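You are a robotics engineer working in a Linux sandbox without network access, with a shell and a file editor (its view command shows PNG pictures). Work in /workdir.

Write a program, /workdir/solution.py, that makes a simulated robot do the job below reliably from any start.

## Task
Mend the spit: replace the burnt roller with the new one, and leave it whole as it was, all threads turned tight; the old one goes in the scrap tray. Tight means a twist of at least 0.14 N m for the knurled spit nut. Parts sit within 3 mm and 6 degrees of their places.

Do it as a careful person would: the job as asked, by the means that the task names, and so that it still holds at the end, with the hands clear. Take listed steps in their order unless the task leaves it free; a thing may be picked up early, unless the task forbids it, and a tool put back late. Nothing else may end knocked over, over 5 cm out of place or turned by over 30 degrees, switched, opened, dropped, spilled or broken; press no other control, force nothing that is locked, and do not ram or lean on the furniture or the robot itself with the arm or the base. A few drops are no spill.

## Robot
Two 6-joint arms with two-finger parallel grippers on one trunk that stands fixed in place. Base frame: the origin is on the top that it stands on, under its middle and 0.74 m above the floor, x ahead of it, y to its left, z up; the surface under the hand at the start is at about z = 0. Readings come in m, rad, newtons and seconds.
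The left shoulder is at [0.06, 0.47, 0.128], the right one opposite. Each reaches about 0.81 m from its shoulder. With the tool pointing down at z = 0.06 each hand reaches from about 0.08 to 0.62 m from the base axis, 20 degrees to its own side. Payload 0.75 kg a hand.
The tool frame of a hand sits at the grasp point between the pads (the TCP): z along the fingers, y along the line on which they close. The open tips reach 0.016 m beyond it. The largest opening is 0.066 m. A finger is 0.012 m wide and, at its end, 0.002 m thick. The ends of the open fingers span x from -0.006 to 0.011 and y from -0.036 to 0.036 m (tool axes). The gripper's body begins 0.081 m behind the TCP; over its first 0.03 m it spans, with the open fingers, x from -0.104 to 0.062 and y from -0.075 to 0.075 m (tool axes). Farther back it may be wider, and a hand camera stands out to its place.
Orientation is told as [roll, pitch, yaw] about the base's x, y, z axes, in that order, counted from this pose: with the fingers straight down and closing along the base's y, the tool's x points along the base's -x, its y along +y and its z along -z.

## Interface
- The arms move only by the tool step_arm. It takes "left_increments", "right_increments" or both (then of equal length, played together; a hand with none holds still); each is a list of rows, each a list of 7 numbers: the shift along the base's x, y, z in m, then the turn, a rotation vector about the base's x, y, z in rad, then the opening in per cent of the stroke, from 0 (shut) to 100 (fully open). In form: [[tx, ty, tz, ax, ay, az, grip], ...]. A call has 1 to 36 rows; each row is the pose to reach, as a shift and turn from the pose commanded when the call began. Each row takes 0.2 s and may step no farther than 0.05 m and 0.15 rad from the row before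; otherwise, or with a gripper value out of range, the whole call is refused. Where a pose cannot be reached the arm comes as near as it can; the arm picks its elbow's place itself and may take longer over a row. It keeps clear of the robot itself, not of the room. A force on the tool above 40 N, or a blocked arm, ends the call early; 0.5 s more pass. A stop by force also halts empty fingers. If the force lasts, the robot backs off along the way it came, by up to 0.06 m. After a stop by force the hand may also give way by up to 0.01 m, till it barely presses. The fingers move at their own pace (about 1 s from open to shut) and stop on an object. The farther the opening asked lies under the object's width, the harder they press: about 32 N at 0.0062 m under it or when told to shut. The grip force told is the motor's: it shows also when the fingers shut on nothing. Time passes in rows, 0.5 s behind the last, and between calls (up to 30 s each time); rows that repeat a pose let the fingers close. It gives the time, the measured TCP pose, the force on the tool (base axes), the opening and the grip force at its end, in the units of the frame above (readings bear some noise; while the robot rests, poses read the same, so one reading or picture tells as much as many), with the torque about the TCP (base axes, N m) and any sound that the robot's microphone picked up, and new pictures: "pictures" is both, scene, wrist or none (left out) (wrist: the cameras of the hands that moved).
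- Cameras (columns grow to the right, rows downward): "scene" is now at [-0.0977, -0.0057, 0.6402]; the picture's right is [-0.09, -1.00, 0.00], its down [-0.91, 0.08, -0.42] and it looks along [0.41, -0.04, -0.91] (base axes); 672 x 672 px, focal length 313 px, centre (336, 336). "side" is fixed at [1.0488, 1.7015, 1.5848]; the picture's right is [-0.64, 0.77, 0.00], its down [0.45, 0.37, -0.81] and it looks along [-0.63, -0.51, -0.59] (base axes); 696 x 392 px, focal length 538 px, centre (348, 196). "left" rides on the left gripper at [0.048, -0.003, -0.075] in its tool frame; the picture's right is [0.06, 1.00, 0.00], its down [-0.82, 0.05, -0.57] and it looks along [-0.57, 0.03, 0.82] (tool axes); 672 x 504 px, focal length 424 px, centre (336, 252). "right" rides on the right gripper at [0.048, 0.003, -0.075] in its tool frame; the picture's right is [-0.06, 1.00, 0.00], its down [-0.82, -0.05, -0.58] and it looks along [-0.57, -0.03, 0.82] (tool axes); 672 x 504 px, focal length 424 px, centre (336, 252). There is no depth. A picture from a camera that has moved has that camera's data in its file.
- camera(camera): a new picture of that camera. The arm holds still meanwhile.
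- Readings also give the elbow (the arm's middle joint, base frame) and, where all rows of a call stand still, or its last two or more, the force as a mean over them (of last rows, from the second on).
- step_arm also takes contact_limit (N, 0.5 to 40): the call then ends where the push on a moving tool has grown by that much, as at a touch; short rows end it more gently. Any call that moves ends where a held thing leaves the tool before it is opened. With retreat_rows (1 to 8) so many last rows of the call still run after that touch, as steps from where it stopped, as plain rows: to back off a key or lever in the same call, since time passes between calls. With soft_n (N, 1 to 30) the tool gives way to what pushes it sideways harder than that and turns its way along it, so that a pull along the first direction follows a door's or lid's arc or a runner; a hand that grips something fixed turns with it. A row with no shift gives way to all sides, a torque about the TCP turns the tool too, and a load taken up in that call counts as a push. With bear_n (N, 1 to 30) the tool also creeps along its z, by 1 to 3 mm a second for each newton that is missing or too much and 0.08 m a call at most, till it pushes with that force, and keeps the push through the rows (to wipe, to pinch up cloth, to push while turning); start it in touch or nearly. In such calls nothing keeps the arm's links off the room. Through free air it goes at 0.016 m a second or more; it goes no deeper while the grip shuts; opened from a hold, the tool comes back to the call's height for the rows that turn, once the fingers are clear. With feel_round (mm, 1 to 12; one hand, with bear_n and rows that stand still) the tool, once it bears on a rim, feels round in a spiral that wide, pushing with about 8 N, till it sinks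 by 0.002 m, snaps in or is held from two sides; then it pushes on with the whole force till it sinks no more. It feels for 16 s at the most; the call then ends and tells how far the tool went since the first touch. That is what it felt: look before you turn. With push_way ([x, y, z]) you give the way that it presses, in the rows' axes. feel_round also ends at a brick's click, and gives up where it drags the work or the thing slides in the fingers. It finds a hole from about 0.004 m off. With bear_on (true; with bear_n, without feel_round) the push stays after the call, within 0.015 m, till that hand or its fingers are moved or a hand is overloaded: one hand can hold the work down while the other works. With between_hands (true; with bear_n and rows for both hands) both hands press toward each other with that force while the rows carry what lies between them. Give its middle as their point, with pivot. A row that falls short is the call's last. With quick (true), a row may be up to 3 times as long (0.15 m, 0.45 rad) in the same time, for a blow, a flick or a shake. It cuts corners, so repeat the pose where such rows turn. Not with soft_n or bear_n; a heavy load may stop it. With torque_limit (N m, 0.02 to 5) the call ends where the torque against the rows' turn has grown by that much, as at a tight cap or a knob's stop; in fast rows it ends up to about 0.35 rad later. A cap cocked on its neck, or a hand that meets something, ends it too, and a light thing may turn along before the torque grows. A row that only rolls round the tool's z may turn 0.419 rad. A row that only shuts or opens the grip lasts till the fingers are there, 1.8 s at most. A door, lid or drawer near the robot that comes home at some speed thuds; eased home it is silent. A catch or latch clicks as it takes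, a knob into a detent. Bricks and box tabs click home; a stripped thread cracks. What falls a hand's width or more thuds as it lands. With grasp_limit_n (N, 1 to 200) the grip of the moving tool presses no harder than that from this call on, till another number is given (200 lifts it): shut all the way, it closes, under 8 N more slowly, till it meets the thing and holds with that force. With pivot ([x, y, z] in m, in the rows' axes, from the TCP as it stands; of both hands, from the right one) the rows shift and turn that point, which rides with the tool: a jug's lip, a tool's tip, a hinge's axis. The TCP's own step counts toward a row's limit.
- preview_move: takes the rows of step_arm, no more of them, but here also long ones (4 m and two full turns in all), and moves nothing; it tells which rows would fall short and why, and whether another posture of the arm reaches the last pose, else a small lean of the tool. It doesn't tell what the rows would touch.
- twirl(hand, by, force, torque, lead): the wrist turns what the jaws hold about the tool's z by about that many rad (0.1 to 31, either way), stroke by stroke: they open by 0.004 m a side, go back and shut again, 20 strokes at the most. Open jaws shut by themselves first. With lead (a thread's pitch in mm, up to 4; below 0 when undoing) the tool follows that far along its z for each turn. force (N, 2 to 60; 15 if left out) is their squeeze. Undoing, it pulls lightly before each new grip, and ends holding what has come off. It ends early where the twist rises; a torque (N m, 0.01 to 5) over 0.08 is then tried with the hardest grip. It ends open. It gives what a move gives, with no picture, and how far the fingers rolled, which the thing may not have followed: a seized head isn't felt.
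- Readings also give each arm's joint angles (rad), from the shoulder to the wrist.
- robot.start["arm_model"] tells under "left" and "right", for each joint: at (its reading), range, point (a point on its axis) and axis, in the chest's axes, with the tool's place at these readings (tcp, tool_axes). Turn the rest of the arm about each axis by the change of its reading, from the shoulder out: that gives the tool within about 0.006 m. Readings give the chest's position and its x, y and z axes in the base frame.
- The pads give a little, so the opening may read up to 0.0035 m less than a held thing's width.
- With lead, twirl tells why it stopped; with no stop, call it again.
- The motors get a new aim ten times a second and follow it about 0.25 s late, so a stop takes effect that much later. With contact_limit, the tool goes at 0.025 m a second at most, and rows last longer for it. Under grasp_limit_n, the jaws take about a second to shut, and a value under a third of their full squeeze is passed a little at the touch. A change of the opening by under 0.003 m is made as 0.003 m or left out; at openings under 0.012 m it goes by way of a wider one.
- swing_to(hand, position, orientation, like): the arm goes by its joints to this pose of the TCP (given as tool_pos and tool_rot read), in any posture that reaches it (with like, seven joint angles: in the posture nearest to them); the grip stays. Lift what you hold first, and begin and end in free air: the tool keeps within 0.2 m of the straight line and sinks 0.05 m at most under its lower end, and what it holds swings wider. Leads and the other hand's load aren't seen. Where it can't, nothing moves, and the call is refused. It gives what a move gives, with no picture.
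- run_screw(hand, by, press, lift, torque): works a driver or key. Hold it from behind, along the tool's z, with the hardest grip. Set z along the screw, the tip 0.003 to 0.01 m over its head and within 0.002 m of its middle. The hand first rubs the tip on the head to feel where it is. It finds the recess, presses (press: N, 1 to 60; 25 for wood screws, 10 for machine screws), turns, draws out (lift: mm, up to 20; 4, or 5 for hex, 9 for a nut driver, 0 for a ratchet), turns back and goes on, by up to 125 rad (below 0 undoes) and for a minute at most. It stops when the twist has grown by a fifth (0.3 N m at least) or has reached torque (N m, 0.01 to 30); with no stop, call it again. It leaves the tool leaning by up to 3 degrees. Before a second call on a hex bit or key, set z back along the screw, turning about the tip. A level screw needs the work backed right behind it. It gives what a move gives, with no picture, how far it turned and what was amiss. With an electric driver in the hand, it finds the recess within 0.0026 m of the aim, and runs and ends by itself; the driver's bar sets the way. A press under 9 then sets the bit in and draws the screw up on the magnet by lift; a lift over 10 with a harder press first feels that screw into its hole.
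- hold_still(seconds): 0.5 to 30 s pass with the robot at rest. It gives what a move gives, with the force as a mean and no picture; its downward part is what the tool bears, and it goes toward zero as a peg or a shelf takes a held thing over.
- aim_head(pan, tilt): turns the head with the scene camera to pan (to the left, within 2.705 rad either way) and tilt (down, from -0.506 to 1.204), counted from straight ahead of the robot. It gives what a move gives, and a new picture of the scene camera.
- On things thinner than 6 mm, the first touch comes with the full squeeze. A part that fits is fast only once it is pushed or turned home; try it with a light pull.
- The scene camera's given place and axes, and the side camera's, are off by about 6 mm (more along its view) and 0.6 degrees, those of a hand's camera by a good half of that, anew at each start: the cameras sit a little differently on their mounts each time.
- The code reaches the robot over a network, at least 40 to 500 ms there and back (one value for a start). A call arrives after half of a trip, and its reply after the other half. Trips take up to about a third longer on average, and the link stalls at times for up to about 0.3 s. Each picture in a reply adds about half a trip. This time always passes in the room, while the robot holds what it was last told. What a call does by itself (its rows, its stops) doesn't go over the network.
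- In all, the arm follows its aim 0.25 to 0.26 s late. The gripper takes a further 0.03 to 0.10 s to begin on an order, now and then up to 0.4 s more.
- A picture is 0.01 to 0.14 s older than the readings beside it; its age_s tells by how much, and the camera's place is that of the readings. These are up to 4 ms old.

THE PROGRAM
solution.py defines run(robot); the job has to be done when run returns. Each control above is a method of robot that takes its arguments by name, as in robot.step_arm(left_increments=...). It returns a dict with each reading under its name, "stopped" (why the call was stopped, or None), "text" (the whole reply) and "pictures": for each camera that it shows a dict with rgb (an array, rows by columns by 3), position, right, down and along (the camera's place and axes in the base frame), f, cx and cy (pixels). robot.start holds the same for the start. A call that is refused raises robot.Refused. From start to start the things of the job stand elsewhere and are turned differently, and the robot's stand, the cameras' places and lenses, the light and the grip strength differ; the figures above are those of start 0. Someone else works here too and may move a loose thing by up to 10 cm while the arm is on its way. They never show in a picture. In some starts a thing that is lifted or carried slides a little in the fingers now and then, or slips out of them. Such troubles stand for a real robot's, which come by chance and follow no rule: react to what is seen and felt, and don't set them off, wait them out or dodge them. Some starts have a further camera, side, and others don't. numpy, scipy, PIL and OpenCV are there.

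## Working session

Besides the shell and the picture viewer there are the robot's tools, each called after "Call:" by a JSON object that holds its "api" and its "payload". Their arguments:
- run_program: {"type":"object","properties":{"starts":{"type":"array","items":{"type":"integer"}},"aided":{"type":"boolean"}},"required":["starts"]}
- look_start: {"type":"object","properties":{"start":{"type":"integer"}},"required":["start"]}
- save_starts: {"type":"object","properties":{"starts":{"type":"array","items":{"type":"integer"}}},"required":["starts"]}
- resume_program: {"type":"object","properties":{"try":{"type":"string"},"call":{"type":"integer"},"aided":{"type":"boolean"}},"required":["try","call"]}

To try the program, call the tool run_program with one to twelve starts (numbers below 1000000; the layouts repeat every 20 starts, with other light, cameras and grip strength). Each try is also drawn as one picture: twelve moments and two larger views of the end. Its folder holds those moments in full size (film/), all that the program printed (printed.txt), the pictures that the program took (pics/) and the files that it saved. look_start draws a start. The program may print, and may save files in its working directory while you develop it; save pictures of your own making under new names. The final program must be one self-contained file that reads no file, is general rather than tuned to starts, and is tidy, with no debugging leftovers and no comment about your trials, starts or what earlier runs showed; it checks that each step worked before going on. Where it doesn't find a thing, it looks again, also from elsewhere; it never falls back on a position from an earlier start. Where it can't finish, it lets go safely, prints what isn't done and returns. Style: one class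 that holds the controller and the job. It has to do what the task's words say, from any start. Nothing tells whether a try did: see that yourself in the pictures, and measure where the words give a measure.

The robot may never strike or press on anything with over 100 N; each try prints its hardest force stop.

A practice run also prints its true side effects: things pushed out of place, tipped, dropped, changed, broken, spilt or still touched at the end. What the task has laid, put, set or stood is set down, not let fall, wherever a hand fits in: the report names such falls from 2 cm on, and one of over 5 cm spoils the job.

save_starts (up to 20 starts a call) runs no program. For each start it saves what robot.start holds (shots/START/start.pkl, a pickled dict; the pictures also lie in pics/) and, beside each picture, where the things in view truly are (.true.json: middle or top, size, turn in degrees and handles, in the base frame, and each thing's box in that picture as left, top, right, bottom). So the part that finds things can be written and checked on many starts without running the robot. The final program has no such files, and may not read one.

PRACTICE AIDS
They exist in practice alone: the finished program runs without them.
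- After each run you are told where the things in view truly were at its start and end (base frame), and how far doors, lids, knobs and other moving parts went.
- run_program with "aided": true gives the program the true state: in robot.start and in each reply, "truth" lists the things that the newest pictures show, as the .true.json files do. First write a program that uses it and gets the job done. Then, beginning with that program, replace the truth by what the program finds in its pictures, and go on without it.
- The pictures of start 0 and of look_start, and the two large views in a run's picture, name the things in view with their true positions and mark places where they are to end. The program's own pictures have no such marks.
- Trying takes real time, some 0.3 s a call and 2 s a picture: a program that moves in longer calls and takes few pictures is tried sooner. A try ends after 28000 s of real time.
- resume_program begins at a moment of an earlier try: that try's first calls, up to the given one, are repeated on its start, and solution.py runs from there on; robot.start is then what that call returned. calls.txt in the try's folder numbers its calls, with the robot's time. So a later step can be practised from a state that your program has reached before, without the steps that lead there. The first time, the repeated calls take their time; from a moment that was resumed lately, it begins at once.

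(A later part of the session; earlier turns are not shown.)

```bash
cd /workdir && cat src/d_job.py
```

```text
    # ------------------------------------------------------------ looking

    def view(self, arm, reply):
        """The reply's picture; a part in the hand is measured in it and then masked."""
        view = make_view(arm, reply["pictures"][arm.name])
        if arm.held:
            fit = fit_held(arm, view)
            print("   held", arm.held.name, round(fit.score, 2), fit.origin * 1e3, (fit.origin - arm.held.origin) * 1e3, np.degrees(turn_of(fit.axes @ arm.held.axes.T)))  # dev
            if fit.score > 0.45:
                arm.held.origin, arm.held.axes = fit.origin, fit.axes
            view.free = past_hand(arm, arm.held)
        return view

    def look_from(self, arm, q):
        self.go_home(self.other(arm))
        return self.travel(arm, q, look=True)

    def look_at(self, pose, marks):
        return self.look_from(pose.arm, vantage(pose.arm, pose.off, marks, self.obstacles(pose.arm)))

    def look_round(self, arm, centre, height, balls=None):
        return [self.look_from(arm, q) for q in overviews(arm, flat(centre), height, balls)]

    def nearest_arms(self, place):
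        return sorted(self.arms, key=lambda arm: norm(arm.shoulder - place))

    def scan(self, ahead):
        """Look across the table from both sides."""
        views = []
        for arm in self.arms[::-1]:
            for aside, height, lean in ((0.36, 0.35, -0.3), (0.28, 0.36, 0), (0.2, 0.39, 0.38)):
                place = np.array([ahead, aside * arm.side, height])
                views.append(self.look_from(arm, inverse(arm, place, attitude(-1.75 * arm.side, lean))))
        return views

    def searches(self, centre, height=0.03):
        """Sets of views, first round the place where a thing was last seen and then across the whole table."""
        if centre is not None:
            yield from filter(None, (self.look_round(arm, centre, height) for arm in self.nearest_arms(centre)))
        for ahead in (0.27, 0.38):
            yield self.scan(ahead)

    def survey(self):
        """Find the spit, calibrate both arms on it, and map the table with the tray and the new roller."""
        views = []
        for more in self.searches(None):
            views += more
            for arm in self.arms:
                arm.wood = wood_tint([view for view in views if view.arm is arm])
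            stand = find_spit(more, self.stack)
            if stand:
                break
        else:
            raise RuntimeError("the spit isn't to be seen")
        for arm in self.arms:
            views += self.look_round(arm, stand[0], PIN_TIP)
        self.spindle = calibrate(self.arms, views, self.stack, *stand)
        self.bare, self.fixtures = map_table(views, self.spindle[0])
        self.tray = find_tray(views)
        self.seek("new roller", views, self.off_robot())

    def off_robot(self):
        return np.all([norm(GRID) > 0.07] + [norm(GRID - flat(arm.shoulder)) > 0.14 for arm in self.arms], 0)

    def known_things(self):
        parts = [(PARTS[name].shape, thing.origin, thing.axes) for name, thing in self.loose.items() if thing]
        return parts + [(spit_shape(self.stack), *self.spindle)]

    def obstacles(self, arm, *but):
        """Balls that fill what an arm has to keep off, but for the named things."""
        things = {"fixtures": self.fixtures}
        if self.other(arm).way_out is not None:
            place, axes = self.pose(self.other(arm))
            hand = np.array([(-0.05, 0, -0.13), (0, 0.03, -0.12), (0, -0.03, -0.12), (0, 0, -0.2)])
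            things["hand"] = balls_at(hand @ axes.T + place, 0.06)
        if self.spindle:
            heights = np.arange(0.03, 0.23, 0.015)
            radii = np.interp(heights, [0.03, 0.1, 0.19, 0.22], [0.025, 0.031, 0.018, 0.009])
            things["spit"] = balls_at(self.spindle[0] + heights[:, None] * UP, radii)
            things["stand"] = balls_at(self.spindle[0] + ring(0.07, 0, 16), 0.015)
        if self.tray:
            things["tray"] = self.tray.balls
        for name, thing in self.loose.items():
            if thing:
                things[name] = balls_at([middle_of(PARTS[name], thing)], PARTS[name].radius + 0.003)
        return np.concatenate([balls for name, balls in things.items() if name not in but])

    def on_spindle(self, height):
        origin, axes = self.spindle
        return origin + height * axes[:, 2]

    def nut_lift(self, stack):
        return self.PITCH * np.clip(self.undone, 0, self.THREAD) * (stack[-1] == "nut")

    def top_seat(self):
        """Where the foot of the topmost part on the spindle is."""
        return self.on_spindle(PARTS[self.stack[-1]].seat + self.nut_lift(self.stack))

    def see_spindle(self, view, stacks=()):
        """Take the spindle's pose from a view; tells which parts show on it, the expected ones or one of the stacks."""
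        origin, axes = self.spindle
        stacks = [self.stack, *stacks]
        fits = [fit_spindle(view, stack, flat(origin), axes, self.nut_lift(stack)) for stack in stacks]
        for fit, stack in zip(fits, stacks):
            fit.evidence += 5 * (stack is self.stack)
            if stack[-1] == "cap":  # a loose cap sits askew, so its colour counts as well
                fit.evidence += 100 * shows(view, "dark", ring(0.006, 0.219, 16)[None] @ fit.axes.T + fit.origin) - 45
        fit, stack = max(zip(fits, stacks), key=lambda pair: pair[0].evidence)
        print("   spindle", round(fit.score, 2), round(fit.seen, 2), [round(f.evidence) for f in fits], (fit.origin + PIN_TIP * fit.axes[:, 2]) * 1e3, np.degrees(fit.axes[:2, 2]))  # dev
        if fit.score > 0.5 and fit.seen > 0.3:
            self.spindle = fit.origin, fit.axes
            return stack

    def likely_stacks(self):
        """What else may be on the spindle: its top part may have come off, or a missing one dropped back on."""
        level = len(self.stack)
        above = (MENDED if self.scrapped() else AS_FOUND)[level:level + 1]
        return [self.stack + [name] for name in above if self.is_lost(name)] + [self.stack[:-1]] * (level > 1)

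    def is_lost(self, name):
        return name in self.loose and not self.loose[name]

    def scrapped(self):
        thing = self.loose.get("burnt roller")
        return bool(thing and self.tray and norm(middle_of(PARTS["burnt roller"], thing) - self.tray.floor) < 0.06)

    def sight_spit(self, pose):
        """Look at the spit from close by, and check that it carries the parts that it should."""
        rims = spit_shape(self.stack).rims[-4:] + [(0.005, 0.2), (0.004, 0.213), (0.003, PIN_TIP)]
        stack = self.see_spindle(self.look_at(pose, rim_marks(rims, *self.spindle)), self.likely_stacks())
        if not stack:
            self.spit_in_doubt = True
            raise RuntimeError("the spit doesn't show as expected")
        if len(stack) > len(self.stack):
            del self.loose[stack[-1]]
            self.stack = stack
        elif len(stack) < len(self.stack):
            name = self.stack.pop()
            self.loose[name], self.last_seen[name] = None, flat(self.spindle[0])
            raise RuntimeError(f"the {name} isn't on the spit")

    def sight_part(self, pose, name):
        """Look at a loose part from where the hand sets out for it, and take its pose from that view."""
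        part, thing = PARTS[name], self.loose[name]
        view = self.look_at(pose, rim_marks(part.shape.rims, thing.origin, thing.axes))
        fit = fit_part(view, part, thing, 40)
        print("   part", name, round(fit.score, 2), round(fit.seen, 2), fit.origin * 1e3, (fit.origin - thing.origin) * 1e3, fit.axes[:, 2])  # dev
        if merit(fit) < 0.55 or fit.axes[:, 2] @ thing.axes[:, 2] < 0.92:
            self.loose[name], self.last_seen[name] = None, thing.origin
            raise RuntimeError(f"the {name} isn't as it was")
        self.loose[name] = Record(origin=fit.origin, axes=fit.axes, doubt=thing.doubt)
        return view

    def examine(self, name, spot):
        """Look closely from several sides whether a part is at a spot, and which way up."""
        part, known = PARTS[name], self.known_things()
        for arm in self.nearest_arms(spot):
            balls = np.concatenate([self.obstacles(arm), balls_at([spot + 0.02 * UP], 0.03)])
            views = [without(view, known) for view in self.look_round(arm, spot, part.height, balls)]
            if views:
                fit = fit_any_way_up(views, part, spot, 30)[0]
                print("   part", name, round(fit.score, 2), round(fit.seen, 2), fit.origin * 1e3, fit.axes[:, 2])  # dev
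                if merit(fit) > 0.68:
                    self.loose[name] = Record(origin=fit.origin, axes=fit.axes, doubt=0.5)
                return

    def seek(self, name, views, region):
        """Examine the places where the views may show a lost part; those where it isn't leave the region."""
        for spot in find_part(views, PARTS[name], self.known_things(), region):
            if self.is_lost(name):
                self.examine(name, spot)
                region &= norm(GRID - spot) > 0.03

    def locate_spit(self):
        for views in self.searches(self.spindle[0], PIN_TIP):
            stand = find_spit(views, self.stack)
            if stand:
                self.spindle, self.spit_in_doubt = stand, False
                return
        raise RuntimeError("the spit isn't to be seen")

    def locate_tray(self):
        for views in self.searches(self.last_seen.get("tray")):
            self.tray = find_tray(views)
            if self.tray:
                return
        raise RuntimeError("the scrap tray isn't to be seen")

    def locate(self, name):
        """Find a part again: on the spindle, if it was lost there, or on the table."""
        centre, views, region = self.last_seen.get(name), [], self.off_robot()
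        if centre is not None:
            above = norm(flat(centre - self.spindle[0])) < 0.05 and self.choose_grip(name, "spit")
            if above:
                self.sight_spit(above)
            places = [centre, self.spindle[0]] + ([self.tray.floor] if self.tray else [])
            region &= (self.bare > 0) | np.any([norm(GRID - flat(place)) < 0.12 for place in places], 0)
        for more in self.searches(centre) if self.is_lost(name) else ():
            views += more
            self.seek(name, views, region)
            if self.loose[name]:
                break
        if self.is_lost(name):
            raise RuntimeError(f"the {name} isn't to be seen")

    # ------------------------------------------------------------ choosing grips and places

    def pose_at(self, arm, hold, where, margin=0.0):
        """The best way to have a part on the spit, in the tray, or at a pose on the table."""
        seat = PARTS[hold.name].seat
        if where == "spit":
            origin, axes, rise = self.on_spindle(seat), np.eye(3), PIN_TIP + 0.022 - seat
        elif where == "tray":
            origin, axes, rise = self.tray.floor, np.eye(3), 0.1
        else:
            origin, axes, rise = where.origin, where.axes, 0.07
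        return best_pose(arm, hold, origin, axes, lambda tool: rise * UP, self.obstacles(arm, where, hold.name), margin)

    def choose_grip(self, name, start, goal=None, leans=LEANS, arms=None):
        """The grip with the least lean that takes a part at start and, if there is a goal, suits there too."""
        for lean in leans:
            options = []
            for arm in arms or self.arms:
                grip = self.pose_at(arm, hold_on(name, lean), start, 0.02)
                if grip and (not goal or self.pose_at(arm, grip.hold, goal, 0.03)):
                    grip.cost += norm(forward(arm, grip.at)[0] - arm.shoulder) + 3 * abs(lean)
                    grip.lean = lean  # dev
                    options.append(grip)
            if options:
                return min(options, key=lambda option: option.cost)

    def free_spots(self, arm, radius):
        """Bare places on the table within an arm's reach: first the handy ones that the other arm has no use for."""
        gap = np.minimum(self.bare, 0.07)
        things = [(thing.origin, 0.03) for thing in self.loose.values() if thing] + [(self.spindle[0], 0.085)]
        for origin, size in things + ([(self.tray.floor, 0.08)] if self.tray else []):
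            gap = np.minimum(gap, norm(GRID - flat(origin)) - size)
        out, shared = GRID - flat(arm.shoulder), norm(GRID - flat(self.other(arm).shoulder)) < 0.58
        strain = np.maximum(norm(out) - 0.47, 0) + np.maximum(0.33 * norm(out) - out[..., 0], 0)
        worth = 2 + 3 * gap - norm(GRID - flat(self.spindle[0])) - 3 * strain - 0.1 * shared
        reached = (np.abs(norm(out) - 0.4) < 0.16) & (out[..., 0] > 0.03)
        return peaks(worth * (gap > radius + 0.018) * reached, 0.025, 0, 150)

    def resting_places(self, arm):
        """Ways to put the held part down: upright if its hold allows, and first where it can be taken onward."""
        name, part = arm.held.name, PARTS[arm.held.name]
        spots, goal = self.free_spots(arm, part.radius), "spit" if name != "burnt roller" else self.tray and "tray"
        upright = [standing(spot) for spot in spots] * bool(arm.held.axes[2, 2] < -0.45)
        lying, aslant = ([resting(part, spot, tilt, yaw) for tilt in tilts for spot in spots[:30]
                          for yaw in np.arange(8) * np.pi / 4] for tilts in (part.tilts[:1], (1.2, 1.9, 2.3, 2.8)))
        choices = [(upright, (goal, LEANS)), (upright, None), (lying, (None, TURNING_LEANS)), (lying + aslant, None)]
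        for rests, onward in choices:
            for rest in rests:
                pose = self.pose_at(arm, arm.held, rest, 0.02)
                if pose and (not onward or self.choose_grip(name, rest, *onward)):
                    yield pose, rest

    # ------------------------------------------------------------ handling parts

    def close_in(self, pose, origin, axes):
        """Put the open fingers round a part, coming from above."""
        arm, hold = pose.arm, pose.hold
        tool = swing(pose.tool @ hold.axes[:, 2], axes[:, 2]) @ pose.tool
        goal = origin + tool @ (PAD - hold.origin)
        goal[2] = max(goal[2], tip_drop(tool) + 0.0012)
        way = axes[:, 2] if hold.name in self.stack else unit(UP - tool[2, 1] * tool[:, 1])
        above = goal + way * (forward(arm, pose.off)[0] - forward(arm, pose.at)[0])[2]
        self.bring(arm, PAD, above, tool, 0.02)
        arm.way_out = above - tool @ PAD
        if self.bring(arm, PAD, goal + 0.002 * UP, tool)[2] > 0.009:
            raise RuntimeError(f"the fingers don't get down to the {hold.name}")
        self.settle(arm, PAD, goal, tool, 0.0015, 0.0015 if hold.name == "disc" else 0.0022)

    def grasp(self, arm, name, force):
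        self.set_grip(arm, 0, force)
        print("   grasp", name, arm.width)  # dev
        if not -2 * PARTS[name].taper - 0.0035 < arm.width - 2 * PARTS[name].radius < 0.0026:
            raise RuntimeError(f"the fingers haven't got the {name}")
< truncated lines 280-288 >
...           self.stack.remove(name)

    def leave_on_spit(self, arm):
        self.stack.append(arm.held.name)
        arm.held = None

    def lay_hold(self, grip):
        """Grip a part on the spit or on the table; the nut is unscrewed first."""
        arm, name = grip.arm, grip.hold.name
        print("   grip", name, arm.name, np.degrees(grip.lean).round(), grip.at.round(2))  # dev
        if name in self.stack:
            self.sight_spit(grip)
            origin, axes = self.top_seat(), self.spindle[1]
        else:
            self.sight_part(grip, name)
            origin, axes = self.loose[name].origin, self.loose[name].axes
        self.close_in(grip, origin, axes)
        if self.stack[-1] == name == "nut":
            self.unscrew(grip)
        else:
            self.grasp(arm, name, 200 if name == "cap" else 25)
            self.now_holding(arm, name, origin, axes)

    def aligned(self, pose, axis):
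        """The pose's tool axes, put right for how the part now sits in the fingers."""
        return swing(pose.tool @ pose.arm.held.axes[:, 2], axis) @ pose.tool

    def avoid(self, spot, name):
        self.bare[norm(GRID - flat(spot)) < 0.04] = 0
        raise RuntimeError(f"something is in the way of the {name}")

    def set_down(self, pose, rest):
        """Lower the held part till it bears on a level place, let it go and look at it."""
        arm, held = pose.arm, pose.arm.held
        tool = self.aligned(pose, rest.axes[:, 2])
        self.bring(arm, held.origin, rest.origin + 0.045 * UP, tool, 0.02)
        arm.way_out = rest.origin + 0.06 * UP - tool @ held.origin
        self.bring(arm, held.origin, rest.origin + 0.008 * UP, tool)
        miss = self.bring(arm, held.origin, rest.origin - 0.003 * UP, tool, 0.006, free=False)
        print("   set down", miss * 1e3)  # dev
        if miss[2] > 0.01:
            self.avoid(rest.origin, held.name)
        self.loose[held.name] = Record(origin=rest.origin + flat(miss), axes=rest.axes, doubt=rest.doubt)
        arm.held = None
        self.withdraw(arm)
        return self.sight_part(pose, held.name)

    def park(self, arm):
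        """Put the held part down on a bare place on the table."""
        pose, rest = next(self.resting_places(arm), (None, None))
        if not pose:
            raise RuntimeError(f"there is no free place for the {arm.held.name}")
        print("   park", rest.origin, rest.axes[:, 2], pose.at.round(2))  # dev
        marks = flat(rest.origin) + np.array([ring(radius, 0, 16) for radius in (0.01, 0.022, 0.035)])
        if shows(self.look_at(pose, marks), "red", marks) > 0.3:
            self.avoid(rest.origin, arm.held.name)
        self.set_down(pose, rest)

    def scrap(self, arm):
        """Stand the burnt roller in the tray, which has to show under it before and round it after."""
        pose, floor = self.pose_at(arm, arm.held, "tray"), self.tray.floor
        if not pose:
            raise RuntimeError("the scrap tray is out of reach")
        marks = floor + np.array([ring(radius, 0.015, 16) for radius in (0.02, 0.035, 0.048)])
        seen_here_twice = norm(floor - self.last_seen.get("tray", UP)) < 0.01
        if (shows(self.look_at(pose, marks), "red", marks) < (0.5 if seen_here_twice else 0.85)
                or shows(self.set_down(pose, standing(floor)), "red", marks[1:2]) < 0.5):
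            self.tray, self.last_seen["tray"] = None, floor
            raise RuntimeError("the scrap tray isn't where it was")

    def put_on(self, arm):
        """Lower the held part over the spindle; the nut is given its first turn and the cap is pushed home."""
        held, pose = arm.held, self.pose_at(arm, arm.held, "spit")
        if not pose:
            raise RuntimeError("the spit is out of reach")
        self.sight_spit(pose)
        if held.name == "nut":
            self.undone, self.tight = self.THREAD, False
        tool, rest = self.aligned(pose, self.spindle[1][:, 2]), PARTS[held.name].seat + self.nut_lift([held.name])
        self.bring(arm, held.origin, self.on_spindle(PIN_TIP + 0.01), tool)
        arm.way_out = self.on_spindle(PIN_TIP + 0.022) - tool @ held.origin
        self.settle(arm, held.origin, self.on_spindle(PIN_TIP + 0.007), tool, along=0.003)
        for height in [stop for stop in (0.212, 0.197) if stop > rest + 0.004] + [rest - 0.003]:
            miss = self.bring(arm, held.origin, self.on_spindle(height), tool, 0.008, free=False)
            print("   lowered", height, miss * 1e3)  # dev
            if miss[2] > 0.009:
                raise RuntimeError(f"the {held.name} doesn't go over the spindle")
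        if held.name == "cap":
            self.push_home(arm)
        self.leave_on_spit(arm)
        if held.name == "nut":
            self.twist(arm, self.ROLL, 0.2)
        self.withdraw(arm)
        self.sight_spit(pose)

    def stays_behind(self, arm, rise):
        """Lift the held part and see whether the spindle stays in its stand; if not, lower it again."""
        (place, tool), (origin, axes) = self.pose(arm), self.spindle
        path = straight(arm, self.joints(arm), place + rise * axes[:, 2], tool, 0.007)
        view = self.follow(arm, path, free=False, look=True)
        lift = self.pose(arm)[0] - place
        seated, lifted = (fit_spindle(view, self.stack, flat(origin) + shift, axes) for shift in (0, lift))
        print("   lift test", lift * 1e3, seated.score, seated.origin[2], lifted.score, lifted.origin[2], seated.seen)  # dev
        foot = max(seated, lifted, key=lambda fit: fit.score).origin
        behind = "pop" in self.heard or lift[2] > rise / 2 and foot[2] < lift[2] / 2
        if not behind:
            self.bring(arm, np.zeros(3), place, tool, 0.007, free=False)
        return behind

    # ------------------------------------------------------------ the cap

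    def pull_cap(self):
        """One hand holds the spit down by a roller while the other pulls the cap off."""
        options, name = [], self.stack[1]
        for holder in self.arms:
            grip = self.choose_grip("cap", "spit", arms=[self.other(holder)])
            clamp = best_pose(holder, hold_on(name, np.pi / 2), self.on_spindle(PARTS[name].seat), np.eye(3),
                              lambda tool: -0.06 * tool[:, 2], self.obstacles(holder, "spit"), 0.03)
            print("   clamp", holder.name, clamp and (clamp.cost, clamp.at.round(2)), grip and grip.cost)  # dev
            options += [(grip, clamp)] * bool(grip and clamp)
        if not options:
            raise RuntimeError("the hands can't both get at the spit")
        grip, clamp = min(options, key=lambda pair: pair[0].cost + pair[1].cost)
        holder, from_above = clamp.arm, self.spindle
        self.go_home(holder)
        if not self.see_spindle(self.look_from(holder, clamp.off)):
            self.spit_in_doubt = True
            raise RuntimeError("the spit doesn't show as expected")
        goal = self.on_spindle(PARTS[name].seat) + clamp.tool @ (PAD - clamp.hold.origin)
        holder.way_out = self.pose(holder)[0]
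        self.bring(holder, PAD, goal, clamp.tool)
        self.settle(holder, PAD, goal, clamp.tool, 0.002, 0.004)
        self.grasp(holder, name, 200)
        self.bring(holder, PAD, self.place_of(holder, PAD) - 0.02 * UP, self.pose(holder)[1], 0.005, free=False)
        self.spindle = from_above
        self.lay_hold(grip)
        self.snapped = False
        if not self.stays_behind(grip.arm, 0.035):
            self.leave_on_spit(grip.arm)
            raise RuntimeError("the cap doesn't come off")

    def push_home(self, arm):
        """Push the held cap down on the spindle till it snaps, or else holds when it is pulled."""
        tool = self.pose(arm)[1]
        for depth in np.arange(0.008, 0.03, 0.004):
            self.snapped = "snap" in self.heard
            if self.snapped:
                return
            self.bring(arm, arm.held.origin, self.on_spindle(PARTS["cap"].seat - depth), tool, 0.004, free=False)
            print("   push", depth, self.heard)  # dev
        self.set_grip(arm, 0)
        self.snapped = not self.stays_behind(arm, 0.014)
        if not self.snapped:
            raise RuntimeError("the cap hasn't snapped on")

    def snap_cap(self):
        """Push home a cap that sits loose on the spindle."""
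        grip = self.choose_grip("cap", "spit")
        if not grip:
            raise RuntimeError("the cap is out of reach")
        self.lay_hold(grip)
        self.push_home(grip.arm)
        self.leave_on_spit(grip.arm)
        self.withdraw(grip.arm)
        self.sight_spit(grip)

    # ------------------------------------------------------------ the nut

    def regrip_nut(self, grip, angle, force):
        """Let go of the nut, roll the wrist to an angle and take it again, close to the roll's axis."""
        arm = grip.arm
        self.set_grip(arm, 66)
        self.roll(arm, angle, 0.44, quick=True)
        self.see_spindle(self.view(arm, self.send(arm, [arm.aim], pictures="wrist")))
        tool = grip.tool @ about_z(angle + arm.offset[5] - grip.at[5])
        self.settle(arm, PAD * [0.5, 0, 1], self.top_seat() + 0.012 * UP, tool, 0.0012)
        self.grasp(arm, "nut", force)

    def twist(self, arm, angle, step=0.4, **options):
        """Turn the gripped nut by rolling the wrist to an angle; tells whether its twist stopped the turn."""
        before = arm.q[5]
        reply = self.roll(arm, angle, step, **options)
        change = arm.q[5] - before
        self.undone -= np.sign(change) * max(abs(change) - 0.15, 0)
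        print("   twist", round(change, 2), round(self.undone / 2 / np.pi, 2), arm.width, reply[arm.name + "_ft_torque"], bool(reply["stopped"]))  # dev
        return "torque grew" in reply["text"]

    def unscrew(self, grip):
        """Undo the nut stroke by stroke; the last stroke ends with the pads upright, to lift it off."""
        arm = grip.arm
        level = grip.at[5] - arm.offset[5]
        start = min(level + 1.3, self.ROLL) if self.undone >= self.THREAD else level
        for _ in range(14):
            last = start > level and self.undone + start - level > self.THREAD + 1.2
            self.regrip_nut(grip, start, 200 if self.tight else 25 if last else 16)
            self.twist(arm, level if last else -self.ROLL)
            self.tight, start = False, self.ROLL
            if last:
                self.undone = self.THREAD
                self.now_holding(arm, "nut", self.top_seat(), self.spindle[1])
                if self.stays_behind(arm, 0.014):
                    return
                self.leave_on_spit(arm)
                self.undone -= 5
        raise RuntimeError("the nut doesn't come off")

    def screw_tight(self):
        """Run the nut down, and tighten it with the hardest grip until the twist is well over what is asked."""
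        grip = self.choose_grip("nut", "spit")
        if not grip:
            raise RuntimeError("the nut is out of reach")
        arm, level = grip.arm, grip.at[5] - grip.arm.offset[5]
        print("   grip", "nut", arm.name, np.degrees(grip.lean).round(), grip.at.round(2))  # dev
        self.sight_spit(grip)
        self.close_in(grip, self.top_seat(), self.spindle[1])
        for _ in range(12):
            self.regrip_nut(grip, -self.ROLL, 16)
            if self.twist(arm, self.ROLL, torque_limit=0.12) and self.undone < 0.3 * self.THREAD:
                self.regrip_nut(grip, level - 0.6, 200)
                self.tight = self.twist(arm, level + 0.8, 0.04, torque_limit=0.3)
            if self.tight:
                self.undone = 0.0
                self.withdraw(arm)
                self.sight_spit(grip)
                return
        raise RuntimeError("the nut doesn't get tight")

    # ------------------------------------------------------------ the job

    def transfer(self, name, goal):
        """Carry a part to the spit, to the tray or, with no goal, to the table.

        Where no one grip suits both ends, the part is first put down upright at a better place.
        """
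        start = "spit" if name in self.stack else self.loose[name]
        direct = self.choose_grip(name, start, goal)
        grip = direct or self.choose_grip(name, start, leans=ANY_LEANS)
        if not grip:
            raise RuntimeError(f"the {name} is out of reach")
        self.lay_hold(grip)
        self.withdraw(grip.arm)
        {"spit": self.put_on, "tray": self.scrap, None: self.park}[direct and goal](grip.arm)

    def next_step(self):
        """The step that the present state calls for, with its arguments; None when all is done."""
        lost, top = [name for name in self.loose if self.is_lost(name)], self.stack[-1]
        if self.bare is None:
            return self.survey,
        if self.spit_in_doubt:
            return self.locate_spit,
        if lost:
            return self.locate, lost[0]
        if not self.tray:
            return self.locate_tray,
        if self.stack != MENDED[:len(self.stack)]:
            return (self.pull_cap,) if top == "cap" else (self.transfer, top, "tray" if top == "burnt roller" else None)
        if not self.scrapped():
            return self.transfer, "burnt roller", "tray"
        if top == "nut" and not self.tight:
            return self.screw_tight,
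        if self.stack != MENDED:
            return self.transfer, MENDED[len(self.stack)], "spit"
        if not self.snapped:
            return self.snap_cap,

    def clear_hands(self):
        """Get both hands away from the work, the upper one first, and put down what they carry."""
        arms = sorted(self.arms, key=lambda arm: -arm.q[4])
        for arm in arms:
            self.withdraw(arm)
            if self.other(arm).way_out is not None:
                self.go_home(arm)
        for arm in arms:
            if arm.held:
                self.park(arm)

    def not_done(self):
        lacks = [f"the {name} isn't on the spit" for name in MENDED if name not in self.stack]
        lacks += ["the burnt roller isn't in the scrap tray"] * (not self.scrapped())
        return lacks + ["the nut isn't tight"] * (not self.tight) + ["the cap isn't snapped on"] * (not self.snapped)

    def work(self):
        setbacks = 0
        for count in range(70):
            try:
                self.clear_hands()
                step = self.next_step()
                if not step or setbacks > 14 or count > 60:
                    for arm in self.arms:
                        self.go_home(arm)
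                    break
                print("STEP", step[0].__name__, step[1:])  # dev
                step[0](*step[1:])
            except (RuntimeError, ValueError, self.robot.Refused) as trouble:
                setbacks += 1
                print("Setback:", trouble)
                if setbacks >= MAX_SETBACKS: return  # dev
        print("Not done: " + "; ".join(self.not_done()) if self.not_done() else "The spit is mended.")


def run(robot):
    SpitMender(robot).work()
```

```bash
cd /workdir && cat src/c_arm.py && cat dev/rp.py && cat dev/tail.py && sed -n 276,292p src/d_job.py
```

```text
class SpitMender:
    """Controller for the two arms, and the job that they do.

    A step that doesn't work raises RuntimeError; the hands then back off and the job goes on from what is seen.
    """

    ROLL = 2.9  # rad that the wrist rolls either way
    PITCH = 0.00125 / (2 * np.pi)  # m that the nut rises for each rad
    THREAD = 6.0 * 2 * np.pi  # rad from tight to free

    def __init__(self, robot):
        self.robot = robot
        self.arms = [make_arm(robot.start, name) for name in ("left", "right")]
        self.stack = list(AS_FOUND)  # parts on the spindle, from below
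        self.loose = {"new roller": None}  # parts on the table and their poses, None where unknown
        self.last_seen = {}
        self.spindle = self.tray = self.bare = None
        self.fixtures = np.zeros((1, 4))
        self.undone = 0.0  # rad by which the nut is unscrewed
        self.tight, self.snapped, self.spit_in_doubt = True, True, False
        self.take_readings(robot.start)

    # ------------------------------------------------------------ moving the arms

    def take_readings(self, reply):
        self.heard = "".join(line for line in reply["text"].splitlines() if line.startswith("heard"))
        for arm in self.arms:
            arm.reading = reply[arm.name + "_joint angles"]
            angles = np.delete(arm.reading, 2) * [-arm.side, 1, 1, -arm.side, 1, -arm.side]
            exact = inverse(arm, *tool_reading(reply, arm.name), angles)
            arm.q = exact if np.abs(exact - angles).max() < 0.01 else angles
            arm.width = reply[arm.name + "_gripper_width"]
            if arm.held and arm.width < arm.held.width - 0.008:
                self.lose(arm)

    def lose(self, arm):
        name, arm.held = arm.held.name, None
        self.loose[name], self.last_seen[name] = None, flat(self.pose(arm)[0])
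        raise RuntimeError(f"the {name} has left the fingers")

    def anchor(self, arm):
        """Name the arm's resting pose as its aim, which isn't known exactly at the start or after a stop."""
        place, axes = forward(arm, arm.q + sag(arm, arm.q))
        orientation = Rotation.from_matrix(axes @ TOOL_DOWN).as_euler("xyz").tolist()
        try:
            reply = self.robot.swing_to(hand=arm.name, position=place.tolist(), orientation=orientation,
                                        like=arm.reading)
        except self.robot.Refused:
            print("   anchor refused")  # dev
            return
        before = arm.q  # dev
        arm.aim, arm.adrift = (place, axes), bool(reply["stopped"])
        self.take_readings(reply)
        print("   anchor", (arm.q - before) * 1e3)  # dev

    def joints(self, arm):
        return arm.q + arm.offset

    def pose(self, arm):
        return forward(arm, self.joints(arm))

    def place_of(self, arm, point):
        place, axes = self.pose(arm)
        return place + axes @ point

    def other(self, arm):
        return self.arms[arm is self.arms[0]]

    def send(self, arm, aims, grips=None, **options):
        """Play rows that aim at the given tool poses, in the frame of the readings."""
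        if arm.adrift:
            self.anchor(arm)
        place, axes = arm.aim
        grips = grips or [arm.grip] * len(aims)
        rows, last = [], np.zeros(3)
        for (aim, aim_axes), grip in zip(aims, grips):
            change = turn_of(aim_axes @ axes.T)
            ways = change + 2 * np.pi * np.outer([-1, 0, 1], unit(change))
            last = ways[norm(ways - last).argmin()]
            rows.append([*(aim - place).tolist(), *last.tolist(), float(grip)])
        arm.adrift = True
        reply = self.robot.step_arm(**{arm.name + "_increments": rows}, **options)
        cut_short = bool(reply["stopped"]) or "commanded pose" in reply["text"]
        arm.grip, arm.aim = grips[-1], tool_reading(reply, arm.name) if cut_short else aims[-1]
        arm.adrift = cut_short or "out of reach" in reply["text"]
        self.take_readings(reply)
        if cut_short and "torque grew" not in reply["text"]:
            raise RuntimeError(f"the {arm.name} arm was stopped: {reply['stopped']}")
        return reply

    def follow(self, arm, path, free=True, look=False):
        """Take the true joint angles along a path, aiming ahead by what friction and weight hold back."""
        q, before, way, aims = arm.q, arm.q, np.zeros(6), []
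        for angles in path:
            goal = angles - arm.offset
            moved = np.abs(goal - q) > 6e-4
            way, q = np.where(moved, np.sign(goal - q), way), np.where(moved, goal, q)
            aims.append(forward(arm, goal + sag(arm, goal) + FRICTION * way))
        aims += aims[-1:] * look
        for first in range(0, len(aims), 36):
            pictures = "wrist" if look and first + 36 >= len(aims) else "none"
            reply = self.send(arm, aims[first:first + 36], quick=True, pictures=pictures)
        if free:
            sure = way * (arm.q - before) > 0.004
            arm.bias = np.clip(arm.bias + 0.35 * sure * np.clip(goal - arm.q, -0.01, 0.01), -0.03, 0.03)
        return self.view(arm, reply) if look else None

    def travel(self, arm, goal, look=False):
        """Go through free air, by way of the travelling height where something is in the way."""
        here, balls = self.joints(arm), self.obstacles(arm)
        need = min(0.035, room(arm, here, balls), room(arm, goal, balls)) - 0.004
        ways = [[], [raised(arm, here)], [raised(arm, goal)], [raised(arm, here), raised(arm, goal)]]
        for stops in ways if here[4] * goal[4] > 0 else ways[-1:]:
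            path = [here]
            for stop in stops + [goal]:
                path += sweep(arm, path[-1], stop)
            if min(room(arm, q, balls) for q in path) > need:
                break
        return self.follow(arm, path[1:], look=look)

    def go_home(self, arm):
        home = np.array([0.3, 0.47 * arm.side, 0.35])
        if arm.way_out is None and norm(self.pose(arm)[0] - home) > 0.05:
            self.travel(arm, inverse(arm, home, attitude(0)))

    def bring(self, arm, point, goal, tool, step=0.015, **options):
        """Take a point that rides with the tool in a line to a goal; tells by how much it is off."""
        self.follow(arm, straight(arm, self.joints(arm), goal - tool @ point, tool, step), **options)
        return self.place_of(arm, point) - goal

    def settle(self, arm, point, goal, tool, across=0.0008, along=0.002):
        """Correct what is left after a move: with the whole arm, or finely with the wrist alone."""
        for _ in range(4):
            place, axes = self.pose(arm)
            miss, wrist = place + axes @ point - goal, place - arm.hand * axes[:, 2]
            print("      miss", miss * 1e3)  # dev
            if abs(miss[2]) > along or norm(miss[:2]) > 0.003:
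                self.bring(arm, point, goal, tool)
            elif norm(miss[:2]) > across:
                axes = swing(unit(goal + miss - wrist), unit(goal + miss[2] * UP - wrist)) @ axes
                self.follow(arm, [inverse(arm, wrist + arm.hand * axes[:, 2], axes, self.joints(arm))], free=False)
            else:
                break

    def set_grip(self, arm, opening, force=200):
        """Open or shut the fingers while the arm neither pushes nor pulls."""
        rest = forward(arm, arm.q + sag(arm, arm.q))
        self.send(arm, [rest] * 4, [arm.grip] + [opening] * 3, quick=True, grasp_limit_n=force)

    def roll(self, arm, angle, step, **options):
        """Roll the wrist alone to an angle, starting gently."""
        (place, axes), change = arm.aim, angle - arm.q[5]
        turns = np.cumsum(np.minimum(0.1 * np.arange(1, 36), step))
        turns = np.append(turns[turns < abs(change)], abs(change))[:36] * np.sign(change)
        return self.send(arm, [(place, axes @ about_z(part)) for part in turns], **options)

    def withdraw(self, arm):
        """Leave the way the hand came, with the fingers open unless they carry a part."""
        if not arm.held and arm.grip < 100:
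            self.set_grip(arm, 100)
        if arm.way_out is not None:
            self.bring(arm, np.zeros(3), arm.way_out, self.pose(arm)[1], free=False)
            arm.way_out = None
"""replay a run offline with its own (or current) code"""
import sys,glob,pickle,os,builtins
os.environ['OFFLINE']='1'
sys.path.insert(0,'/workdir/dev')
import numpy as np, cv2
from mos import mosaic
def rpath(s):
    return sorted(glob.glob(f'/workdir/runs/*_start{s}'))[-1] if isinstance(s,int) or s.isdigit() else s
def stream(s,decode=True):
    L=[]
    with open(rpath(s)+'/log.pkl','rb') as f:
        while True:
            try: L.append(pickle.load(f))
            except EOFError: break
    if decode:
        for n,k,r in L:
            for p in r['pictures'].values(): p['rgb']=cv2.imdecode(p['rgb'],1)
    return L
class Stop(BaseException): pass
class Fake:
    class Refused(Exception): pass
    def __init__(s,L,until=None,hook=None): s.L=L; s.n=0; s.start=L[0][2]; s.until=until; s.hook=hook
    def __getattr__(s,name):
        def call(**k):
            if s.n+1>=len(s.L) or (s.until and s.n>=s.until): raise Stop()
            s.n+=1; n,k0,r=s.L[s.n]; s.G['CLOCK'][0]=s.n
            assert n==name,(s.n,n,name)
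            return r
        return call
def load(s,code=None,until=None,quiet=True):
    L=stream(s); G={'__name__':'sol'}
    exec(open(code or rpath(s)+'/solution.py').read(),G)
    if quiet: G['print']=lambda *a,**k:None
    rb=Fake(L,until); rb.G=G; m=G['SpitMender'](rb)
    return m,G,rb
def play(m):
    try: m.work()
    except Stop: pass
def at(s,code=None):
    """model after the survey, and a function giving the view at a call"""
    m,G,rb=load(s); m.survey(); L=rb.L
    def view(n):
        r=L[n][2]; m.take_readings(r); arm=[a for a in m.arms if a.name in r['pictures']][0]
        return G['make_view'](arm,r['pictures'][arm.name])
    return m,view


# ================= dev =================
import pickle, traceback, time, builtins, os
np.set_printoptions(precision=2, suppress=True, linewidth=220, legacy='1.25')
MAX_SETBACKS=6
CLOCK=[0,0]
def print(*a,**k):
    if os.environ.get('OFFLINE'): return builtins.print(f'[{CLOCK[0]}]',*a,**k)
    with open('dbg.txt','a') as f: builtins.print(f'[{CLOCK[0]} {CLOCK[1]:.0f}]',*a,file=f)
    if a and a[0] in('Setback:',) or str(a[0]).startswith('Not done'): builtins.print(f'[{CLOCK[0]}]',*a)
class Recorder:
    def __init__(s, robot):
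        s.robot=robot; s.start=robot.start; s.Refused=robot.Refused; s.n=0; s.keep('start',{},robot.start)
    def keep(s,name,k,r):
        r=dict(r); r['pictures']={c:{**p,'rgb':cv2.imencode('.png',p['rgb'])[1]} for c,p in (r.get('pictures') or {}).items() if c in('left','right')}
        with open('log.pkl','ab') as f: pickle.dump((name,k,r),f)
    def __getattr__(s,name):
        def call(**k):
            r=getattr(s.robot,name)(**k); s.keep(name,k,r); s.n+=1; CLOCK[:]=s.n,r.get('time_s',0)
            if r.get('stopped') or 'reach' in r['text'] or 'heard' in r['text'] or 'short' in r['text']:
                print('   !!',[l[:200] for l in r['text'].split('\n') if not l.startswith(('time_s','left_','right_','chest','head ','left joints','right joints'))])
            return r
        return call
def run(robot):
    m=SpitMender(Recorder(robot))
    try: m.work()
    except Exception:
        print(traceback.format_exc()); builtins.print(traceback.format_exc()[-300:])
    print('END',m.stack,m.tight,m.scrapped())
        self.set_grip(arm, 0, force)
        print("   grasp", name, arm.width)  # dev
        if not -2 * PARTS[name].taper - 0.0035 < arm.width - 2 * PARTS[name].radius < 0.0026:
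            raise RuntimeError(f"the fingers haven't got the {name}")

    def now_holding(self, arm, name, origin, axes):
        place, tool = self.pose(arm)
        axis = axes[:, 2] @ tool
        arm.held = Record(name=name, width=arm.width, origin=(origin - place) @ tool * [1, 0, 1],
                          axes=attitude(0, np.arctan2(-axis[0], -axis[2])).T)
        self.loose.pop(name, None)
        if name in self.stack:
            self.stack.remove(name)

    def leave_on_spit(self, arm):
        self.stack.append(arm.held.name)
        arm.held = None
```

```bash
cd /workdir && cat src/a_geo.py && cat dev/mock.py && cat dev/crop.py && cat dev/ed.py
```

```text
"""Mend the cone spit: swap its burnt roller for the new one and put it together again."""
from types import SimpleNamespace as Record

import cv2
import numpy as np
from scipy import ndimage
from scipy.optimize import least_squares
from scipy.spatial.transform import Rotation

UP = np.array([0.0, 0.0, 1.0])
TOOL_DOWN = np.diag([-1.0, 1.0, -1.0])
STROKE = 0.066
PAD = np.array([0.0035, 0.0, 0.009])  # middle of the pads in tool axes
FRICTION = np.array([3.0, 16.0, 10.5, 3.6, 5.4, 2.7]) * 1e-3  # rad by which each joint trails its aim
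JOINT_RANGE = np.array([[-1.325, -1.0, 0.62, -1.3, -1.7, -2.95],  # as of the left arm
                        [1.05, 1.15, 2.7, 1.3, 2.14, 2.95]])


# ---------------------------------------------------------------- geometry

def turn(vector):
    return cv2.Rodrigues(np.asarray(vector, float))[0]


def turn_of(matrix):
    return Rotation.from_matrix(matrix).as_rotvec()


def about_y(angle):
    c, s = np.cos(angle), np.sin(angle)
    return np.array([[c, 0, s], [0, 1, 0], [-s, 0, c]])


def about_z(angle):
    c, s = np.cos(angle), np.sin(angle)
    return np.array([[c, -s, 0], [s, c, 0], [0, 0, 1]])


def wrap(angle, period=2 * np.pi):
    return (angle + period / 2) % period - period / 2


def norm(vector):
    return np.linalg.norm(vector, axis=-1)


def unit(vector):
    return vector / np.maximum(norm(vector)[..., None], 1e-12)


def bearing(vector):
    return np.arctan2(vector[1], vector[0])


def flat(point):
    return np.array([point[0], point[1], 0.0])


def swing(way, goal):
    """The shortest turn that brings one direction onto another."""
    across = np.cross(way, goal)
    return turn(unit(across) * np.arctan2(norm(across), way @ goal))


def attitude(yaw, lean=0.0):
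    """Tool axes with the fingers down, leaning towards yaw and closing level, across it."""
    return about_z(yaw) @ about_y(-lean) @ TOOL_DOWN


def forward(arm, q):
    """Tool place and axes at the joint angles q."""
    waist = about_z(q[0])
    fore = waist @ about_y(q[1] + q[2])
    axes = fore @ about_z(q[3]) @ about_y(q[4]) @ about_z(q[5])
    upper = waist @ about_y(q[1] + arm.kink)
    return arm.shoulder + arm.upper * upper[:, 2] + arm.fore * fore[:, 2] + arm.hand * axes[:, 2], axes


def inverse(arm, place, axes, near=np.zeros(6)):
    """Joint angles for a tool pose, with the wrist's posture nearest to near."""
    wrist = place - arm.hand * axes[:, 2] - arm.shoulder
    span = min(norm(wrist), arm.upper + arm.fore - 1e-9)
    slope = np.arctan2(np.hypot(wrist[0], wrist[1]), wrist[2])
    upper = slope - np.arccos(np.clip((span**2 + arm.upper**2 - arm.fore**2) / (2 * span * arm.upper), -1, 1))
    fore = slope + np.arccos(np.clip((span**2 + arm.fore**2 - arm.upper**2) / (2 * span * arm.fore), -1, 1))
    waist = bearing(wrist)
    rest = (about_z(waist) @ about_y(fore)).T @ axes
    twist = near[3] + wrap(bearing(rest[:, 2]) - near[3], np.pi)
    rest = about_z(-twist) @ rest
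    roll = near[5] + wrap(np.arctan2(rest[1, 0], rest[1, 1]) - near[5])
    return np.array([waist, upper - arm.kink, fore - upper + arm.kink, twist, np.arctan2(rest[0, 2], rest[2, 2]), roll])


def sag(arm, q):
    """Steady part of the difference between the joints' aim and their angles."""
    lever = arm.fore * np.sin(q[1] + q[2]) + arm.upper * np.sin(q[1] + arm.kink)
    return arm.bias + [0, -0.045 * lever, -0.003, 0, 0, 0]


def within_reach(arm, q, margin=0.0):
    reading = (q - arm.offset) * [arm.side, 1, 1, 1, 1, 1]
    spare = np.minimum(reading - JOINT_RANGE[0], JOINT_RANGE[1] - reading) / [1, 1, 3, 1, 1, 1]
    return spare.min() > margin and abs(reading[4]) > 0.3


def make_arm(start, name):
    model, chest = start["arm_model"][name], np.array(start["chest position"])
    point, at = np.array(model["point"]), model["at"]
    upper = point[3] - point[1]
    along = upper @ np.cross(model["axis"][1], UP)
    arm = Record(name=name, side=1 if name == "left" else -1, shoulder=point[1] + chest, upper=norm(upper),
                 fore=norm(point[5] - point[3]), hand=norm(model["tcp"] - point[5]),
                 kink=np.arctan2(along, upper[2]) - at[1], bias=np.zeros(6), offset=np.zeros(6), mount=np.zeros(6),
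                 grip=100.0, held=None, way_out=None, adrift=True)
    place, axes = tool_reading(start, name)
    picture = start["pictures"][name]
    eye_axes = Rotation.from_matrix(np.array([picture["right"], picture["down"], picture["along"]]).T).as_matrix()
    arm.eye, arm.eye_axes, arm.aim = (picture["position"] - place) @ axes, axes.T @ eye_axes, (place, axes)
    arm.focal, arm.centre = picture["f"], np.array([picture["cx"], picture["cy"]]) - 0.5
    arm.size = picture["rgb"].shape[:2]
    return arm


def tool_reading(reply, name):
    turned = Rotation.from_euler("xyz", reply[name + "_tool_rot"]).as_matrix()
    return np.array(reply[name + "_tool_pos"]), turned @ TOOL_DOWN


from ds import *
import re,builtins,time,traceback
exec(src()); MAX_SETBACKS=2
LOG=[]
def print(*a,**k): LOG.append(' '.join(map(str,a)))
def prepared(s):
    f=f'/tmp/prep{s}.pkl'
    L=loadlog(path(s)); m=SpitMender(Record(start=L[0][2]))
    if not os.path.exists(f):
        views=[];T={}
        for n,k,r in L:
            for t in r.get('truth') or []: T.setdefault(t['name'],t)
        for n,k,r in L[1:]:
            m.take_readings(r); views+=[make_view(a,r['pictures'][a.name]) for a in m.arms if a.name in r['pictures']]
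        for a in m.arms: a.wood=wood_tint([v for v in views if v.arm is a])
        m.spindle=calibrate(m.arms,views,AS_FOUND,flat(T['spit stand']['centre']),about_z(np.radians(T['spit stand']['yaw'])))
        pickle.dump((m.spindle,*map_table(views,m.spindle[0]),find_tray(views),None,[(a.offset,a.mount,a.wood) for a in m.arms],T),open(f,'wb'))
    m.spindle,m.bare,m.fixtures,m.tray,m.loose['new roller'],am,m.T=pickle.load(open(f,'rb'))
    for a,x in zip(m.arms,am): a.offset,a.mount,a.wood=x
    m.take_readings(L[0][2])
    return m
def mock(m):
    st=Record(t=0,pics=0,calls=0,minroom=(1,''),reach=0)
    def send(arm,aims,grips=None,**o):
        assert 1<=len(aims)<=36
        p,A=arm.aim
        for a,B in aims:
            lim=(.15,.45) if o.get('quick') else (.05,.419)
            assert norm(a-p)<=lim[0] and norm(turn_of(B@A.T))<=lim[1],(norm(a-p),norm(turn_of(B@A.T)))
            p,A=a,B; arm.q=inverse(arm,p,A,arm.q+sag(arm,arm.q)); q=arm.q; arm.q=q-sag(arm,q-sag(arm,q))
            if not within_reach(arm,m.joints(arm),-.025) and abs(arm.q[4])>.3: st.reach+=1; print('   REACH',arm.name,arm.q.round(2))
            r=room(arm,m.joints(arm),m.obstacles(arm,*(['spit','tray',*m.loose] if arm.way_out is not None else [])))
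            if r<st.minroom[0]: st.minroom=(round(r,3),[l for l in LOG if l.startswith('STEP')][-1],arm.name,m.pose(arm)[0].round(2))
        arm.aim=p,A; st.t+=.2*len(aims)+.8; st.calls+=1; st.pics+=o.get('pictures')=='wrist'
        if grips: arm.grip=grips[-1]; arm.width=arm.grip*.00066
        m.heard='snap'
        return {'text':'torque grew' if 'torque_limit' in o and m.undone<5 else '','stopped':None,arm.name+'_ft_torque':0}
    m.send=send; FRICTION[:]=0
    def view(arm,r):
        v=Record(**vars(view_from(arm,*m.pose(arm))),free=past_hand(arm,arm.held),arm=arm); v.tints=np.zeros((504,672,3),np.float32)+np.float32(arm.wood+[-.3,.6,0]); return v
    globals()['shows']=lambda *a:sys._getframe(1).f_code.co_name!='park'
    m.view=view
    def see(v,stacks=()):
        e=edges_in(v,spit_shape(m.stack),*m.spindle)[1]; print('   vis',is_free(v,e).mean().round(2),is_free(v,project(v,m.on_spindle(.222)[None]))); return m.stack
    m.see_spindle=see
    m.sight_part=lambda pose,name: m.look_at(pose,rim_marks(PARTS[name].shape.rims,m.loose[name].origin,m.loose[name].axes))
    globals()['fit_any_way_up']=lambda views,part,spot,reach:(print('   close views',len(views),[(round(norm(v.eye-spot),2),round(np.degrees(bearing(v.eye-spot))),round(np.degrees(np.arccos(unit(v.eye-spot)[2])))) for v in views]),[Record(origin=spot,axes=np.eye(3),score=1,seen=1)])[1]
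    def grasp(arm,name,f): m.set_grip(arm,0); arm.width=2*PARTS[name].radius
    m.grasp=grasp; m.stays_behind=lambda a,r:(m.bring(a,np.zeros(3),m.pose(a)[0]+r*UP,m.pose(a)[1]),1)
    m.robot=Record(Refused=KeyboardInterrupt)
    return st
if __name__=='__main__':
  for s in range(int(sys.argv[1]),int(sys.argv[2])):
    LOG.clear(); m=prepared(s); st=mock(m); t=time.time()
    try: m.work()
    except Exception: LOG.append('Setback '+traceback.format_exc()[-700:])
    open(f'/tmp/mock{s}.txt','w').write('\n'.join(l for l in LOG if 'miss' not in l))
    builtins.print(s,m.stack==MENDED,'t',round(st.t),'pics',st.pics,'reach',st.reach,'room',st.minroom,'cpu',round(time.time()-t),' '.join(''.join(re.search(r' (l|r)(?:eft|ight) (-?\d+)',l).groups()) for l in LOG if l.startswith('   grip')),[l for l in LOG if l.startswith('Setback')])
"""crop.py start:call[:cx,cy,half] ... -> mosaic of wrist pictures"""
from rp import *
ims=[];cache={}
for a in sys.argv[1:]:
    p=a.split(':'); s=p[0]
    if s not in cache: cache[s]=stream(s,False)
    r=cache[s][int(p[1])][2]
    for c,pic in r['pictures'].items():
        im=cv2.imdecode(pic['rgb'],1)
        if len(p)>2:
            x,y,h=map(int,p[2].split(',')); im=cv2.resize(im[max(y-h,0):y+h,max(x-h,0):x+h],(504,504),interpolation=cv2.INTER_CUBIC)
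        ims.append((a,im))
mosaic(ims,cols=3,scale=float(os.environ.get('SC',.8)))
def sub(f,a,b,n=1):
    s=open(f).read(); assert s.count(a)>=1,(f,a)
    if n==1: assert s.count(a)==1,(f,a,s.count(a))
    open(f,'w').write(s.replace(a,b))
def between(f,a,b,new):
    s=open(f).read(); i=s.index(a); j=s.index(b,i); open(f,'w').write(s[:i]+new+s[j:])
A,B,W,P,C,D=['/workdir/src/'+x for x in('a_geo.py','b_vis.py','b_wfind.py','b_xplan.py','c_arm.py','d_job.py')]
```

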